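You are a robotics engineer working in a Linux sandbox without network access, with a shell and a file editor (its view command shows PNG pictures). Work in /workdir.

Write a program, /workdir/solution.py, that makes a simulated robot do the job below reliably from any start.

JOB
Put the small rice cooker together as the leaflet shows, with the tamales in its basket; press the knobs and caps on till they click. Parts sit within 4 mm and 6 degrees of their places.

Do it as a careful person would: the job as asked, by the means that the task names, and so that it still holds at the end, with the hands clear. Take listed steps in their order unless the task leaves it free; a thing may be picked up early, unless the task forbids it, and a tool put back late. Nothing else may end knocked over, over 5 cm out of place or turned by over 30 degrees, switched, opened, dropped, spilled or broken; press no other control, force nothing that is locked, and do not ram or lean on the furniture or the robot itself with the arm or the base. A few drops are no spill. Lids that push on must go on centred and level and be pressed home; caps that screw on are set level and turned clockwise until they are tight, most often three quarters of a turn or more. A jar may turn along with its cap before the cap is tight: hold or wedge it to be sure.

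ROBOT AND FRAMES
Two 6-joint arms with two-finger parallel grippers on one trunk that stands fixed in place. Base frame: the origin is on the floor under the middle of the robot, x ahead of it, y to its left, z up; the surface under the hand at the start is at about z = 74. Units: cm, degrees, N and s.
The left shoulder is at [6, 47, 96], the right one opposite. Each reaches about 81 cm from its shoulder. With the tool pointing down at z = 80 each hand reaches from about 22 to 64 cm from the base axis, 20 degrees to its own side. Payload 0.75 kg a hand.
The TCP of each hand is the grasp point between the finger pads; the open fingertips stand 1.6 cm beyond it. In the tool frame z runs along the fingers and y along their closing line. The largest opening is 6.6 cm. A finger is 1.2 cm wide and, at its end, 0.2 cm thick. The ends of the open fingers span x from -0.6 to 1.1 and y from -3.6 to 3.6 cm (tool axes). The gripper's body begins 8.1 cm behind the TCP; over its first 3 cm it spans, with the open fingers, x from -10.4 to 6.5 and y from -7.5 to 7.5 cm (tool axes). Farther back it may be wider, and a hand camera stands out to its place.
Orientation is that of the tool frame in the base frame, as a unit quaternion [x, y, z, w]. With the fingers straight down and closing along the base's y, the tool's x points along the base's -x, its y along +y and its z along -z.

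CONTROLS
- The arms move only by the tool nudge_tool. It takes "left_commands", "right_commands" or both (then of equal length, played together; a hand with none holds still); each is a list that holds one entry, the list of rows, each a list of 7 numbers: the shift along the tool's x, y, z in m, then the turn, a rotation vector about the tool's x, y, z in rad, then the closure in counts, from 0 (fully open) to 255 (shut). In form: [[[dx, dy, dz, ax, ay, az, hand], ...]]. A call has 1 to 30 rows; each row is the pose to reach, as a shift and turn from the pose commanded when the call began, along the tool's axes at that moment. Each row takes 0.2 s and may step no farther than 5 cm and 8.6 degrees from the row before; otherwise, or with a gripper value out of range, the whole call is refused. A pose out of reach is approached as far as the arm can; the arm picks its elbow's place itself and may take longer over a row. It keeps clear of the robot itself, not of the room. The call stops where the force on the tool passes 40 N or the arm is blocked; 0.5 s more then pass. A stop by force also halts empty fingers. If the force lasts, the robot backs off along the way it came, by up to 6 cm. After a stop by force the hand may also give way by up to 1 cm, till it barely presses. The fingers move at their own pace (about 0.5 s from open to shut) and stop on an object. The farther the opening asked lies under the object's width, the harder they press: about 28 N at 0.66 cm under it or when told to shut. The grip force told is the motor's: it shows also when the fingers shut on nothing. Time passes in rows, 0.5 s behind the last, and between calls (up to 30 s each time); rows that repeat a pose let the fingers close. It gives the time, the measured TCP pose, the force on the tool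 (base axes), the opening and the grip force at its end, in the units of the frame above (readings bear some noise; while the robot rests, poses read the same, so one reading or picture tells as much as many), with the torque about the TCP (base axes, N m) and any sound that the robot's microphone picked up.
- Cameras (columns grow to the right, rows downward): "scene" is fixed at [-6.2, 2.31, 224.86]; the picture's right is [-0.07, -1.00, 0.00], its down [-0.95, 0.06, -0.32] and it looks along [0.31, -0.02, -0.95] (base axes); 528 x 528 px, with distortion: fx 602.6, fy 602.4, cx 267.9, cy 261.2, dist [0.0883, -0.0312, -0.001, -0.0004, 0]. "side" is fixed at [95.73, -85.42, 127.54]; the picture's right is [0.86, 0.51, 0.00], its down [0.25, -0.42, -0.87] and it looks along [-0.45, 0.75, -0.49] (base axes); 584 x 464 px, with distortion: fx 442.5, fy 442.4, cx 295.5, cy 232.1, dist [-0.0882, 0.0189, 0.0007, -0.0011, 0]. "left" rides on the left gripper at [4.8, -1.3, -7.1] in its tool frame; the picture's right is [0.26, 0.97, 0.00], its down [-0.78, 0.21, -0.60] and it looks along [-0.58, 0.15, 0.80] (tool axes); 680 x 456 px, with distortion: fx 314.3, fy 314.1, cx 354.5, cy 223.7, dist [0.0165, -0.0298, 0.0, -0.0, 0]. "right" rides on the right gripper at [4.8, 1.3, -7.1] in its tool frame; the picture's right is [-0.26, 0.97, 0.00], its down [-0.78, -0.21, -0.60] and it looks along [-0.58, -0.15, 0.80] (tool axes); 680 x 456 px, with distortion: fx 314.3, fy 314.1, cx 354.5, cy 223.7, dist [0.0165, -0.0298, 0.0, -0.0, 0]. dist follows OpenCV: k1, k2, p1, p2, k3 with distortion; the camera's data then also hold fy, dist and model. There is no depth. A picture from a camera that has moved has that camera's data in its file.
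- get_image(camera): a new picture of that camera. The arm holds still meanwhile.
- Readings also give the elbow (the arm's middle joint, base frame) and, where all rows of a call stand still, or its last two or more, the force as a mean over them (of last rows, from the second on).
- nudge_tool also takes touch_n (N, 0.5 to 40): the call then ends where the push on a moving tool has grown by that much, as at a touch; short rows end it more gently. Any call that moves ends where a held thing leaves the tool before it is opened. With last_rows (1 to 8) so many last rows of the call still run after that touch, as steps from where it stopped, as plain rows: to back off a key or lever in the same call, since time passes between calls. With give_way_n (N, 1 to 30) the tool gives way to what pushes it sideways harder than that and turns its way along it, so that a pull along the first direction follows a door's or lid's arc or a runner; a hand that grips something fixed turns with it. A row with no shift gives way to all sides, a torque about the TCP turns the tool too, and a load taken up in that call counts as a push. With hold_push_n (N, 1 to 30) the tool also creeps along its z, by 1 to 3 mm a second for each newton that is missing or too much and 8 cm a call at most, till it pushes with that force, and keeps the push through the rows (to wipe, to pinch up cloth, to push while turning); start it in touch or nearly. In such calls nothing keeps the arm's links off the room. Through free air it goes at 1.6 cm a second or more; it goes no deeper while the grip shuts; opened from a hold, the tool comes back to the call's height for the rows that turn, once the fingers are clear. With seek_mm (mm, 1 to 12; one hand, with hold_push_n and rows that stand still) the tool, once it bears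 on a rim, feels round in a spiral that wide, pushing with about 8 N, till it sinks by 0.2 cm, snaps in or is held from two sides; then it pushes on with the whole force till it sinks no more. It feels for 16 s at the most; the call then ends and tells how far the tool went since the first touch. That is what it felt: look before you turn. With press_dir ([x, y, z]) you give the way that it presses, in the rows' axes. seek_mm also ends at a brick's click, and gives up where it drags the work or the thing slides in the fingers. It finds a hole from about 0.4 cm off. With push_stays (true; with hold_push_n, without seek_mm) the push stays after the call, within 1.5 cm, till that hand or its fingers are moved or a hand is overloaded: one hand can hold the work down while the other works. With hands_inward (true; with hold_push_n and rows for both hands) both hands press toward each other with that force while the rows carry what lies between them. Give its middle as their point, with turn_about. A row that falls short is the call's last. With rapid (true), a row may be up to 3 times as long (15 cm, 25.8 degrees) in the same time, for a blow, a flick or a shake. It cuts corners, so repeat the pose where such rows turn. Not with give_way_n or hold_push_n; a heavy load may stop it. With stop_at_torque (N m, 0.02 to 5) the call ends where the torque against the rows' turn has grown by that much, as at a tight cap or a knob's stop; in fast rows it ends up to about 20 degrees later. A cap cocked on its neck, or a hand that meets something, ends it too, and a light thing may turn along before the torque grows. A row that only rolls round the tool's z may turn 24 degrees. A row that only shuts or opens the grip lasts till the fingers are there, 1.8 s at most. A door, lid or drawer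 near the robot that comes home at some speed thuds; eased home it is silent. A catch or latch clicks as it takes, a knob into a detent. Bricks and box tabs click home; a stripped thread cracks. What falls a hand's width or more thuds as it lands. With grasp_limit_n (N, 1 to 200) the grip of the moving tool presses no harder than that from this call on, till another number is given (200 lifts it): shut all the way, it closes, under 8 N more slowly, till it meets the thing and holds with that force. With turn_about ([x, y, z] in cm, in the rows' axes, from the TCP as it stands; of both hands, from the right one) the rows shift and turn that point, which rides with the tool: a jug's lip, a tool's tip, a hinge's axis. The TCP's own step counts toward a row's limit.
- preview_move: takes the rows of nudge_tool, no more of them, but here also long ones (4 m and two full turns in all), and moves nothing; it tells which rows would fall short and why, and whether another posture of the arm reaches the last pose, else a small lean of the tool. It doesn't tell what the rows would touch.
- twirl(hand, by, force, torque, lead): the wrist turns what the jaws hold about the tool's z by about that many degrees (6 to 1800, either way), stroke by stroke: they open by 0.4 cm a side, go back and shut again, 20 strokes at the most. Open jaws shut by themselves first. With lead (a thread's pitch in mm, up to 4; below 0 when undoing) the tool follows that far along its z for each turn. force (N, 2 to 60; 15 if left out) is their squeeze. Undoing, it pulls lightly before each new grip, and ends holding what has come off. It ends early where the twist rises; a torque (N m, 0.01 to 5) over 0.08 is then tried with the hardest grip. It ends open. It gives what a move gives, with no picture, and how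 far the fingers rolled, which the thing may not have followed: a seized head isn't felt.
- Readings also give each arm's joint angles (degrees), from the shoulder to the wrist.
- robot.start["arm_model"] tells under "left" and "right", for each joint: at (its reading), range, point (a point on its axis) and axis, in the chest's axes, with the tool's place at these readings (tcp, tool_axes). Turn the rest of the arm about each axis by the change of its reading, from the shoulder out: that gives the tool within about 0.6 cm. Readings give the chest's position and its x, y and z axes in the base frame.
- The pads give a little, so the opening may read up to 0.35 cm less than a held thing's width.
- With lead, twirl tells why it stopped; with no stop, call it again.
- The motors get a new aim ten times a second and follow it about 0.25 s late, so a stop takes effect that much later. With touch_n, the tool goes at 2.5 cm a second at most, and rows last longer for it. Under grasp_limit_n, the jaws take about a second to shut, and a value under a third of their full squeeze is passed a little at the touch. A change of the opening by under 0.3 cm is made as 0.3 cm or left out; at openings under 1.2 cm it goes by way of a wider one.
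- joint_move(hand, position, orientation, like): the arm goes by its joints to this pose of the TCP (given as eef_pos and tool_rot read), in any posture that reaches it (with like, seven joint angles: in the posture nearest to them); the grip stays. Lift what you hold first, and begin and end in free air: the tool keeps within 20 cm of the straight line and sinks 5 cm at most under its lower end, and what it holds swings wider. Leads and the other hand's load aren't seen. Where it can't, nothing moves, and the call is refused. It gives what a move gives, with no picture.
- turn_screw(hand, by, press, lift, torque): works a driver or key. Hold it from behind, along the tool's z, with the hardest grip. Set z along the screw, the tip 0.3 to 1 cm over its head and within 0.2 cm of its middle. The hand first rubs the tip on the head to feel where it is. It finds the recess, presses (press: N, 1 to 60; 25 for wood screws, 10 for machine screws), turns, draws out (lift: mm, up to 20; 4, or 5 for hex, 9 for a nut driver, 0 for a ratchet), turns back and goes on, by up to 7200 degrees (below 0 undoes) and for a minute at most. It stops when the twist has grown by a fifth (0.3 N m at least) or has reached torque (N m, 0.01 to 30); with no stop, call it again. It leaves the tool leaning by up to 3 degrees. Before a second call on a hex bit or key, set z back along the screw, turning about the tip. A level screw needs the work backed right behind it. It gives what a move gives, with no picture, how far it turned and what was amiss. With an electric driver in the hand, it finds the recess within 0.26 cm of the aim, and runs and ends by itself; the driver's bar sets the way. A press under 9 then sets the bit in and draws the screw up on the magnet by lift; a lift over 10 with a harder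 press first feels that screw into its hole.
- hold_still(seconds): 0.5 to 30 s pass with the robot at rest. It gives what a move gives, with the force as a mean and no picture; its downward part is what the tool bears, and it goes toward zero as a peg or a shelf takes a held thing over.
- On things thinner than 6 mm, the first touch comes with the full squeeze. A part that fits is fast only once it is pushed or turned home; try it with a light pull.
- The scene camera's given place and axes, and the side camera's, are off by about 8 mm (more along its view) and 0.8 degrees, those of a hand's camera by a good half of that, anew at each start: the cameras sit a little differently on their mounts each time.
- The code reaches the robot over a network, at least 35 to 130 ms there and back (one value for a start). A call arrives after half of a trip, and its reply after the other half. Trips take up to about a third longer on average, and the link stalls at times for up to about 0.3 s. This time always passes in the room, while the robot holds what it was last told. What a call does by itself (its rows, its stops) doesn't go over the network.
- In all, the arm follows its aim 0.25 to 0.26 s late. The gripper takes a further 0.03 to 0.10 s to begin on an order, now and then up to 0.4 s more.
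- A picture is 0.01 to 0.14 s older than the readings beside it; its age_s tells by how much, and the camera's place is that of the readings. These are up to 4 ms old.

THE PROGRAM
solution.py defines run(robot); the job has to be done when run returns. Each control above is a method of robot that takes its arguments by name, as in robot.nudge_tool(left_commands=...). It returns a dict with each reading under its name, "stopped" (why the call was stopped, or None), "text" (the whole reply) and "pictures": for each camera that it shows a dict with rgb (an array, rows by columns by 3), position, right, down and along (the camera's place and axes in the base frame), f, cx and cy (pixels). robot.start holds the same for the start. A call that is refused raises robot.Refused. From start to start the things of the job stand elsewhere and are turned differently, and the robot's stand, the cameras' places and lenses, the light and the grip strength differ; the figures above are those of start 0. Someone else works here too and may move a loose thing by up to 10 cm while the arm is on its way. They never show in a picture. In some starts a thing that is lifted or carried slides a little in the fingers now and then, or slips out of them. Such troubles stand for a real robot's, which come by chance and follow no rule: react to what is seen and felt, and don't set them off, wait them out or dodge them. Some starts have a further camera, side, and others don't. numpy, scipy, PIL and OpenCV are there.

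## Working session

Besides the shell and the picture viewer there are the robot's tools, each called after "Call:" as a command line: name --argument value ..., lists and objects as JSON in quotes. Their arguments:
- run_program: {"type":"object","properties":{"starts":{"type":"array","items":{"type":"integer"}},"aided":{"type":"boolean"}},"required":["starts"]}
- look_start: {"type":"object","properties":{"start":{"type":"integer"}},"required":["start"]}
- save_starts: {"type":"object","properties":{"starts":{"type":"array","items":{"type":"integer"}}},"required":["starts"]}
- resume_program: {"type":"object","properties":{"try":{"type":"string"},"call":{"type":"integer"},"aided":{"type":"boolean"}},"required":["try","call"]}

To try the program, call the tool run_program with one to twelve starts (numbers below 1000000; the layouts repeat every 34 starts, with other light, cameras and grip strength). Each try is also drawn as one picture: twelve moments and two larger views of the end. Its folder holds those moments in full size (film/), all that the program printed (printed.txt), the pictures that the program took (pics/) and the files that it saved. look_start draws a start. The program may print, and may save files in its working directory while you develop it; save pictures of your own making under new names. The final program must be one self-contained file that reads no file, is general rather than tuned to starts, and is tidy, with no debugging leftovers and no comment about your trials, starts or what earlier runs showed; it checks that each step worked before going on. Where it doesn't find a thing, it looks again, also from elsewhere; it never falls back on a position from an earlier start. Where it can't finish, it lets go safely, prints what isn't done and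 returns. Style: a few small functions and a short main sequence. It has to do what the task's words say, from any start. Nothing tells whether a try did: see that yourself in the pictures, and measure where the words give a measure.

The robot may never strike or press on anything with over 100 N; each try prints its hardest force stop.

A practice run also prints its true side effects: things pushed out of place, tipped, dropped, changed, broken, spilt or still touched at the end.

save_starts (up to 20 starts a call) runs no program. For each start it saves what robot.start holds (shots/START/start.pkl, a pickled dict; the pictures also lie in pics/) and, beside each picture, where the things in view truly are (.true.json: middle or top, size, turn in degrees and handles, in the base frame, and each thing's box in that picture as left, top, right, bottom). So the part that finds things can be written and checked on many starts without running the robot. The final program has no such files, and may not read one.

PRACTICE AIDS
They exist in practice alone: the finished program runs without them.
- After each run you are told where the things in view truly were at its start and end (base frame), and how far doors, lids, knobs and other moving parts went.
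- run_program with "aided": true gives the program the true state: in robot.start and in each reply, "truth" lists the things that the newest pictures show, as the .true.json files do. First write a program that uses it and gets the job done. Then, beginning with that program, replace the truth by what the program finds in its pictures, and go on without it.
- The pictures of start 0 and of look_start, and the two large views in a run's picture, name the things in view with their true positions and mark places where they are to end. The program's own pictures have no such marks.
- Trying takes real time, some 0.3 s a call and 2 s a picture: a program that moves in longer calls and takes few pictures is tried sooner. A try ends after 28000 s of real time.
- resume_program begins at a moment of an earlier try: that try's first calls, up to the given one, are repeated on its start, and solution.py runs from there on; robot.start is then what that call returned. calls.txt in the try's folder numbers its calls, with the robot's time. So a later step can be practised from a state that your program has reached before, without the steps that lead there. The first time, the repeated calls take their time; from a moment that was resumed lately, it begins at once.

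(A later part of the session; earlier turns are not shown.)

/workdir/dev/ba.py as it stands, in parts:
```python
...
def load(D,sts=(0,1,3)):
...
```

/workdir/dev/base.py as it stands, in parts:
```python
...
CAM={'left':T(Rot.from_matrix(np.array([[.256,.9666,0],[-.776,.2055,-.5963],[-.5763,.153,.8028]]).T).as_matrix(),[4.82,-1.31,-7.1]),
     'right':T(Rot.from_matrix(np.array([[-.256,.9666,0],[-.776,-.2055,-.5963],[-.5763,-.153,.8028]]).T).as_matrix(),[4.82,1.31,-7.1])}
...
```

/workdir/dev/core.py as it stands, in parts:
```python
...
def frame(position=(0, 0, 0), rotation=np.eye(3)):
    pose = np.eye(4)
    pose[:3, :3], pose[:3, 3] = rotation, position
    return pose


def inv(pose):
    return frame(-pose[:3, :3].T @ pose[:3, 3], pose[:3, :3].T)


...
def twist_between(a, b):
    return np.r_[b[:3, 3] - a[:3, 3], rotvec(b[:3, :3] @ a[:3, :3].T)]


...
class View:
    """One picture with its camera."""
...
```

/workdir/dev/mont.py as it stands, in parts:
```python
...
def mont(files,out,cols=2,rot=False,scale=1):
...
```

View /workdir/start0/pics/000_scene.png

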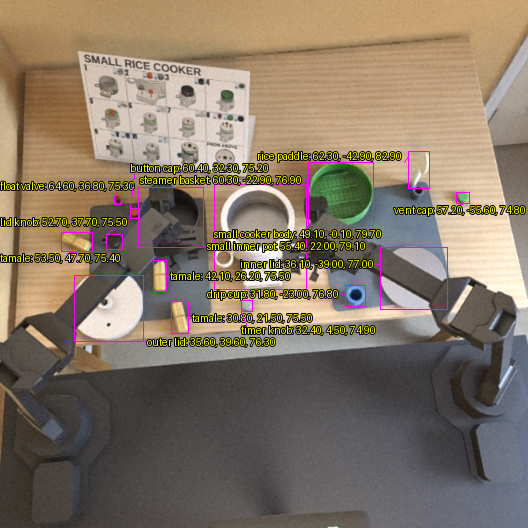

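View /workdir/start0/pics/000_side.png

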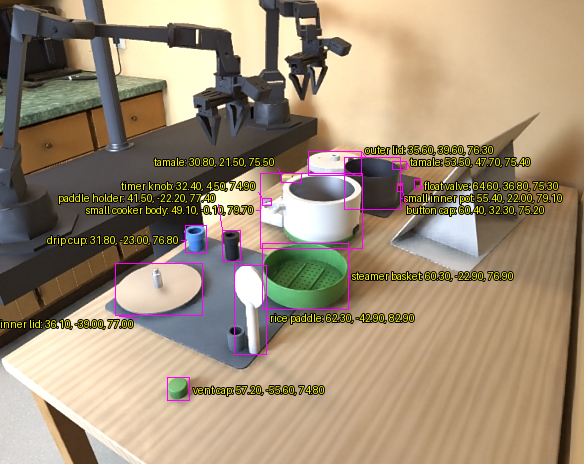

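```bash
cd /workdir; cat dev/fing.py; cat dev/an5.py; cat dev/ex1.py; cat truths.py; cat dev/mont.py; ls v
```

```text
import pickle,json
from dims import *
from base import CAM
from scipy.optimize import least_squares
from mont import mont
def jaws(x,o):
    tp,tm,tz,th,kx,ky,bx,by,ix,iy=x
    s=Shape()
    for sg in (1,-1):
        for a,b,n in (((tp,0,tz),(tm,0,tz),8),((tm,0,tz),(bx,by,-4),24),((tp,th,tz),(kx,ky,-2.5),24)):
            a,b=((np.array(p)+[0,o/2,0])*[1,sg,1] for p in (a,b))
            P=np.linspace(a,b,n+2)[1:-1]
            s.edge(P,unit(b-a),unit(np.array([4.8,0,-7.1])-P),0.001,0,1)
    return s
x=np.array([.5,-.5,1.65,.2,1.45,2.2,-2.2,.55,0,0])
V=[]
def add(p,h,o,key):
    v=View(p); v.pose=CAM[h].copy(); v.h=h;v.o=o;v.key=key; V.append(v)
for st in (0,1,3):
    log,mv=pickle.load(open(f'../runs/006_start{st}/log.pkl','rb'))
    for l in log:
        if l['tag']=='finger' and l['read'][l['cam']+'_opening']>2: add(l['pic'],l['cam'],l['read'][l['cam']+'_opening'],(st,l['cam']))
for st in range(34):
    s=pickle.load(open(f'../shots/{st}/start.pkl','rb'))
    if st not in (0,1,3):
      for h in CAM: add(s['pictures'][h],h,s[h+'_opening'],(st,h))
keys=sorted({v.key for v in V}); J={k:np.eye(4) for k in keys}
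import scipy.sparse as sp
for it,reach in enumerate((0,10,8,6,5,4,3,3,2.5,2,2)):
    if it==0:
        for k in keys:
            v=[v for v in V if v.key==k][0]; t=Thing('j',jaws(x,v.o),np.eye(4))
            _,px,n,w=visible_outline(v,t,[]); sh=best_shift(v,px,n,w,25)
            t.pose=shifted(t.pose,v.pose[:3,:2]@sh/314*8)
            refine([v],[t],[],{t:(np.eye(4),spread(.3,.3))},(12,8,6,4)); J[k]=t.pose
        continue
    n=8+6*len(keys); rows=[]
    for v in V:
        t=Thing('j',jaws(x,v.o),J[v.key]); P,px,nn,w=visible_outline(v,t,[]); b=t.shape.all[t.ids]
        Jm=np.zeros((len(P),n)); i=8+6*keys.index(v.key); Jm[:,i:i+6]=pixel_jacobian(v,P,px,nn,t.pose[:3,3])
        for j in range(8):
            x2=x.copy();x2[j]+=.01;s2=jaws(x2,v.o);s2.outline(apply(inv(t.pose),v.pose[:3,3])); Jm[:,j]=np.sum((s2.all[t.ids]-b)/.01*Jm[:,i:i+3],1)
        rows.append((Jm,w,*edge_peaks(v,px,nn,reach)))
    Jm,W,O,St=(np.concatenate(c) for c in zip(*rows))
    pr=np.eye(n)*10;gap=np.zeros(n)
    for i,k in enumerate(keys): s=slice(8+6*i,14+6*i); pr[s,s]=spread(.25,.25); gap[s]=twist_between(J[k],np.eye(4))
    step=np.zeros(n)
    for width in reach*np.array([.5,.4,.3,.25]):
        b=St*np.exp(-.5*((O-(Jm@step)[:,None])/width)**2); tot=b.sum(1)+1e-9; tr=W*tot/(tot+.15)/(width**2)
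        step=np.linalg.solve((Jm.T*tr)@Jm+pr,Jm.T@(tr*(b*O).sum(1)/tot)+pr@gap)
    x[:8]+=step[:8]
    for i,k in enumerate(keys): J[k]=twisted(J[k],step[8+6*i:14+6*i])
    print(reach,x[:8].round(3),(tot/(tot+.15)).mean().round(3))
A=np.array([twist_between(np.eye(4),J[k]) for k in keys]); A[:,3:]*=57.3
print(A.mean(0).round(2),A.std(0).round(2)); print(A[:4].round(2))
print([round(support(v,Thing('j',jaws(x,v.o),J[v.key]),[],1.)[0],2) for v in V])
pickle.dump(J,open('mounts.pkl','wb'))
mont([draw(v,[Thing('j',jaws(x,v.o),J[v.key])],[],2)[200:700,200:1200] for v in (V[0],V[5])],'../v/a.png',1)
from core import *
import pickle,base
np.set_printoptions(precision=2,suppress=True,linewidth=200)
out=pickle.load(open('hid.pkl','rb'))
def jac(h,M):
    q=base.ik(h,M)[0]; S=base.SH[h]
    U=base.rz(q[0])@base.ry(q[1]); F=U@base.ry(q[2]); W=F@base.rz(q[3])
    E=S+base.A*U[:,2]; C=E+base.B*F[:,2]; p=M[:3,3]
    ax=[(EZ,S),(U[:,1],S),(U[:,1],E),(F[:,2],C),(W[:,1],C),(M[:3,2],C)]
    Jq=np.array([np.r_[np.cross(a,p-o),a] for a,o in ax]).T*np.pi/180
    cols=[Jq,np.eye(6)[:,:3]]
    cols.append(np.array([np.r_[np.cross(a,p-S),a] for a in (EX,EY)]).T*np.pi/180)
    cols.append(np.vstack([M[:3,:3],np.zeros((3,3))]))
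    # gravity sag
    masses=[((S+E)/2,.8),((E+C)/2,.7),(C+8*M[:3,2],1.)]
    sag=[]
    for j,k in ((1,0),(2,1),(4,2),(3,2)):
        a,o=ax[j]; tau=sum(np.cross(c-o,-EZ*m)@a for c,m in masses[k:])/10
        sag.append(Jq[:,j]*tau)
    cols.append(np.array(sag).T)
    cols.append(np.array([np.r_[U[:,2],0,0,0],np.r_[F[:,2],0,0,0]]).T)
    cols.append(np.vstack([np.zeros((3,2)),M[:3,:2]])*np.pi/180)
    return np.hstack(cols)
for name,sd in (('joints',[3]*6+[1e-4]*16),('+base t',[3]*6+[1]*3+[1e-4]*13),('+sag',[3]*6+[1]*3+[1e-4]*5+[.3]*4+[1e-4]*4),('all',[3]*6+[1]*3+[.3]*2+[.1]*3+[.3]*4+[.1]*2+[.3]*2)):
  print(name)
  for st in (0,1,3):
    for h in ('left','right'):
        L=[o for o in out if o[0]==st and o[1]==h and o[2]=='cal']
        A=np.array([jac(h,o[3]) for o in L]); y=np.array([twist_between(o[3],o[4]) for o in L])
        w=np.ones((len(L),1))*[20,20,20,400,400,400]; w0=w.copy()
        for it in range(6):
            a=(A*w[...,None]).reshape(-1,A.shape[2]); x=np.linalg.solve(a.T@a+np.diag(1/np.array(sd)**2),a.T@(y*w).ravel())
            r=y-A@x; w=w0/np.sqrt(1+np.mean((r*w0)**2,1,keepdims=True)/2)
        print(st,h[0],'res mm',np.median(np.linalg.norm(r[:,:3],axis=1)).round(3)*10,'deg',np.degrees(np.median(np.linalg.norm(r[:,3:],axis=1))).round(2),x[np.array(sd)>1e-3])
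def run(robot):
    t0=time.time()
    b=Bot(robot); rng=np.random.default_rng(int(robot.start['pictures']['scene']['f']*10))
    park={h:T(tool(-s*88,0),[7,s*19,104]) for h,s in (('left',1),('right',-1))}
    for h in SH:
        b.jmove(h,T(tool(-(45 if h=='left' else -45),0),[28,25 if h=='left' else -25,106]))
        o=b.move(h,park[h]); print(o['stopped'],o[h+'_eef_pos'])
    b.pic('scene','parked')
    tr={t['name']:np.array(t['centre']) for t in b.log[-1]['truth']} if isinstance(b.log[-1]['truth'],list) else None
    print(str(b.log[-1]['truth'])[:200])
    for h,s in (('left',1),('right',-1)):
        b.move(h,T(tool(-45*s,10),[30,22*s,104]))
        n=0
        while n<14:
            name=rng.choice(['small cooker body','small cooker body','small inner pot' if s>0 else 'steamer basket','outer lid' if s>0 else 'inner lid'])
            c=tr[name]+[0,0,2]; d=c-SH[h]
            az=np.degrees(np.arctan2(d[1],d[0]))+rng.uniform(-40,40)
            M=aim(h,tool(az,rng.uniform(0,40)),c,rng.uniform(22,32),(354,110))
            q,d=ik(h,M)
            if d>58 or M[2,3]<(94 if M[1,3]*s>-12 else 99) or M[1,3]*s>52 or abs(q[4])<20: continue
            if s<0 and np.linalg.norm(M[:2,3]-tr.get('rice paddle',np.zeros(3))[:2])<14 and M[2,3]<97: continue
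            n+=1
            o=b.move(h,M)
            if o['stopped']: print(o['stopped'])
            b.pic(h,'cal')
        M=T(tool(-45*s,40),[47,4*s,99]); b.move(h,M); q0=ik(h,M)[0]
        for k in list(np.arange(0,3.1,.5))+list(np.arange(2.5,-3.1,-.5))+list(np.arange(-2.5,0.1,.5)):
            b.move(h,fk(h,q0+k*np.array([1,-1,1,2,2,2])),rest=1)
            if k in (3,-3) or (k==0): b.pic(h,'hyst')
        b.move(h,T(tool(-45*s,80),[40,15*s,108]))
        for g in (0,80,160,255):
            b.move(h,b.cmd[h],grip=g,rest=4); b.pic(h,'finger')
        b.move(h,T(tool(-45*s,10),[30,22*s,104]),grip=0)
        b.move(h,park[h])
    b.save(); print(time.time()-t0)
import json,glob
def load(i):
    T={}
    for c in ['scene','left','right','side']:
        try: d=json.load(open(f'shots/{i}/pics/000_{c}.true.json'))
        except: continue
        for t in d['things']:
            key=(t['name'],tuple(t['centre']))
            T[key]=t
    return list(T.values())
if __name__=='__main__':
    import collections
    by=collections.defaultdict(list)
    for i in range(34):
        for t in load(i): by[t['name']].append((i,t))
    import numpy as np
    for n,l in by.items():
        print(n,len(l),set(tuple(t['size']) for i,t in l), set(k for i,t in l for k in t))
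        print('   ',' '.join(f"{i}:({t['centre'][0]:.0f},{t['centre'][1]:.0f}|{t['yaw']:.0f}{'|t%d'%t['tilt'] if t['tilt'] else ''})" for i,t in l))
        print('   z',sorted(set(t['foot_top_z'][0] for i,t in l)))
import sys,cv2,numpy as np
def mont(files,out,cols=2,rot=False,scale=1):
    ims=[]
    for f in files:
        im=cv2.imread(f) if isinstance(f,str) else f
        if rot: im=im[::-1,::-1].copy()
        if scale!=1: im=cv2.resize(im,None,fx=scale,fy=scale,interpolation=cv2.INTER_CUBIC if scale>1 else cv2.INTER_AREA)
        if isinstance(f,str): cv2.putText(im,f.split('/')[-1],(5,15),0,.5,(0,255,255),1)
        ims.append(im)
    H=max(i.shape[0] for i in ims); W=max(i.shape[1] for i in ims)
    ims=[np.pad(i,((0,H-i.shape[0]),(0,W-i.shape[1]),(0,0))) for i in ims]
    while len(ims)%cols: ims.append(ims[0]*0)
    cv2.imwrite(out,np.vstack([np.hstack(ims[i:i+cols]) for i in range(0,len(ims),cols)]))
if __name__=='__main__':
    mont(sys.argv[4:],'/workdir/v/a.png',int(sys.argv[1]),bool(int(sys.argv[2])),float(sys.argv[3]))
a.png
a1.png
a2.2.png
b.png
c.png
d.png
m0.png
m1.png
m2.png
m3.png
m4.png
m5.png
```

```bash
cd /workdir/dev; cat > t1.py <<'E'
import pickle,numpy as np,base
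from core import *
np.set_printoptions(precision=3,suppress=True,linewidth=200)
ch=[]
for i in range(34):
    s=pickle.load(open(f'../shots/{i}/start.pkl','rb'))
    if i==0: print({k:v for k,v in s.items() if k not in('pictures','text','arm_model')}); print({k:v for k,v in s['pictures']['left'].items() if k!='rgb'}); print(s['arm_model']['left'])
    ch.append(np.r_[s['chest position'],s['chest axes'][0],s['left_eef_pos'],s['right_eef_pos']])
ch=np.array(ch);print(ch.min(0),ch.max(0))
log,mv=pickle.load(open('../runs/006_start1/log.pkl','rb'))
D=[]
for l in log:
    if l['cam']=='left':
        r=l['read']; M=frame(r['left_eef_pos'],Rotation.from_quat(r['left_tool_rot']).as_matrix())
        D.append(twist_between(base.CAM['left'],inv(M)@View(l['pic']).pose)*[10,10,10,57,57,57])
print(np.array(D).std(0),np.abs(np.array(D)-np.median(D,0)).max(0),np.median(D,0))
E
python t1.py; cat ../runs/006_start1/printed.txt | head -20; head -12 ../runs/006_start1/calls.txt
```

```text
{'stopped': None, 't': 0.0, 'left_eef_pos': [37.33, 18.98, 102.76], 'left_tool_rot': [0.0, 1.0, 0.004, -0.004], 'left_contact_force': [0.3, -0.2, -0.4], 'left_torque': [0.01, 0.01, -0.04], 'left_opening': 6.59, 'left_finger_force': 0.0, 'left_joint angles': [41.8, 12.5, 0.0, 79.9, 0.0, 88.3, 41.8], 'left_elbow': [15.18, 38.8, 123.98], 'right_eef_pos': [33.49, -11.39, 98.58], 'right_tool_rot': [-0.002, 1.0, -0.005, -0.003], 'right_contact_force': [-1.2, -0.2, -0.1], 'right_torque': [0.03, -0.01, -0.01], 'right_opening': 6.59, 'right_finger_force': 0.3, 'right_joint angles': [52.4, 19.1, 0.0, 78.2, -0.1, 83.3, 52.2], 'right_elbow': [15.39, -34.79, 122.4], 'chest position': [0.01, 0.01, 96.01], 'chest axes': [[1.0, 0.0004, 0.0], [-0.0004, 1.0, 0.0], [0.0, 0.0, 1.0]]}
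{'position': array([ 32.55,  17.62, 109.82]), 'right': array([-0.255,  0.967,  0.011]), 'down': array([0.781, 0.2  , 0.591]), 'along': array([ 0.569,  0.159, -0.806]), 'f': 314.3, 'cx': 354.5, 'cy': 223.7, 'fy': 314.1, 'dist': array([ 0.017, -0.03 ,  0.   , -0.   ,  0.   ]), 'model': 'radial', 'age_s': 0.098}
{'at': [41.82, 12.51, 0.0, 79.93, 0.01, 88.27, 41.78], 'range': [[-175.0, 175.0], [-104.0, 70.0], [0.0, 0.0], [2.0, 178.0], [-175.0, 175.0], [-105.0, 126.0], [-175.0, 175.0]], 'point': [[6.0, 47.0, -4.8], [6.0, 47.0, 0.0], [6.0, 47.0, 0.0], [15.18, 38.79, 28.0], [30.07, 25.46, 27.15], [37.51, 18.8, 26.72], [37.41, 18.89, 16.25]], 'axis': [[0.0, 0.0, -1.0], [0.6668, 0.7452, 0.0], [0.0, 0.0, 0.0], [0.6668, 0.7452, 0.0], [-0.7445, 0.6662, 0.0426], [0.6668, 0.7452, -0.0002], [0.0094, -0.0082, 0.9999]], 'slides': [False, False, False, False, False, False, False], 'tcp': [37.33, 18.97, 6.75], 'tool_axes': [[-1.0, 0.0, 0.0086], [0.0001, 1.0, 0.0082], [-0.0086, 0.0082, -0.9999]]}
[ -0.02  -0.02  95.98   1.     0.     0.    26.31  12.05  98.52  26.74 -16.48  98.44] [  0.02   0.02  96.02   1.     0.     0.    40.96  39.75 111.16  38.41  -2.29 108.01]
[0.169 0.153 0.209 0.041 0.044 0.051] [0.273 0.286 0.496 0.071 0.111 0.138] [0.043 0.642 0.355 0.094 0.043 0.077]
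None [7.04, 19.12, 103.73]
None [6.91, -19.26, 103.72]
[{'name': 'small cooker body', 'centre': [47.4, -1.9, 79.7], 'size': [23.1, 24.6, 11.5], 'yaw': -90.0, 'tilt': 0, 'foot_top_z': [74.0, 85.5]}, {'name': 'small inner pot', 'centre': [55.4, 22.0, 79.1],
256.3466114997864
1 1.3 s joint_move
2 3.9 s nudge_tool
3 5.5 s joint_move
4 8.0 s nudge_tool
5 8.1 s get_image
6 10.7 s nudge_tool
7 13.0 s nudge_tool
8 13.1 s get_image
9 14.9 s nudge_tool
10 14.9 s get_image
11 18.3 s nudge_tool
12 18.4 s get_image
```

```bash
cd /workdir; df -h . | tail -1; ls runs/006_start1 runs/006_start1/pics | head -30; du -sh runs/*; rm dev/cal.pkl; cat > dev/t1.py <<'E'
import pickle,numpy as np,base,cv2
from mont import mont
log,mv=pickle.load(open('../runs/006_start1/log.pkl','rb'))
ims=[l['pic']['rgb'][:,:,::-1].copy() for l in log if l['tag']=='finger' and l['cam']=='left']
mont(ims,'../v/a.png',2,scale=.8)
print(mv[5][2].keys())
E
cd dev; python t1.py
```

```text
/dev/vda        252G  1.9G   80G   3% /
runs/006_start1:
calls.txt
film
film.png
log.pkl
pics
printed.txt
solution.py

runs/006_start1/pics:
000_left.json
000_left.png
000_right.json
000_right.png
000_scene.json
000_scene.png
000_side.json
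000_side.png
006_scene.json
006_scene.png
009_left.json
009_left.png
012_left.json
012_left.png
015_left.json
015_left.png
017_left.json
017_left.png
020_left.json
020_left.png
1.7M	runs/003_start14
16M	runs/004_start0
28M	runs/005_start0
67M	runs/006_start0
67M	runs/006_start1
64M	runs/006_start3
dict_keys(['stopped', 't', 'left_eef_pos', 'left_tool_rot', 'left_contact_force', 'left_mean force', 'left_torque', 'left_opening', 'left_finger_force', 'left_joint angles', 'left_elbow', 'right_eef_pos', 'right_tool_rot', 'right_contact_force', 'right_mean force', 'right_torque', 'right_opening', 'right_finger_force', 'right_joint angles', 'right_elbow', "left joints allow a turn about the tool's z of", 'chest position', 'chest axes', 'truth'])
```

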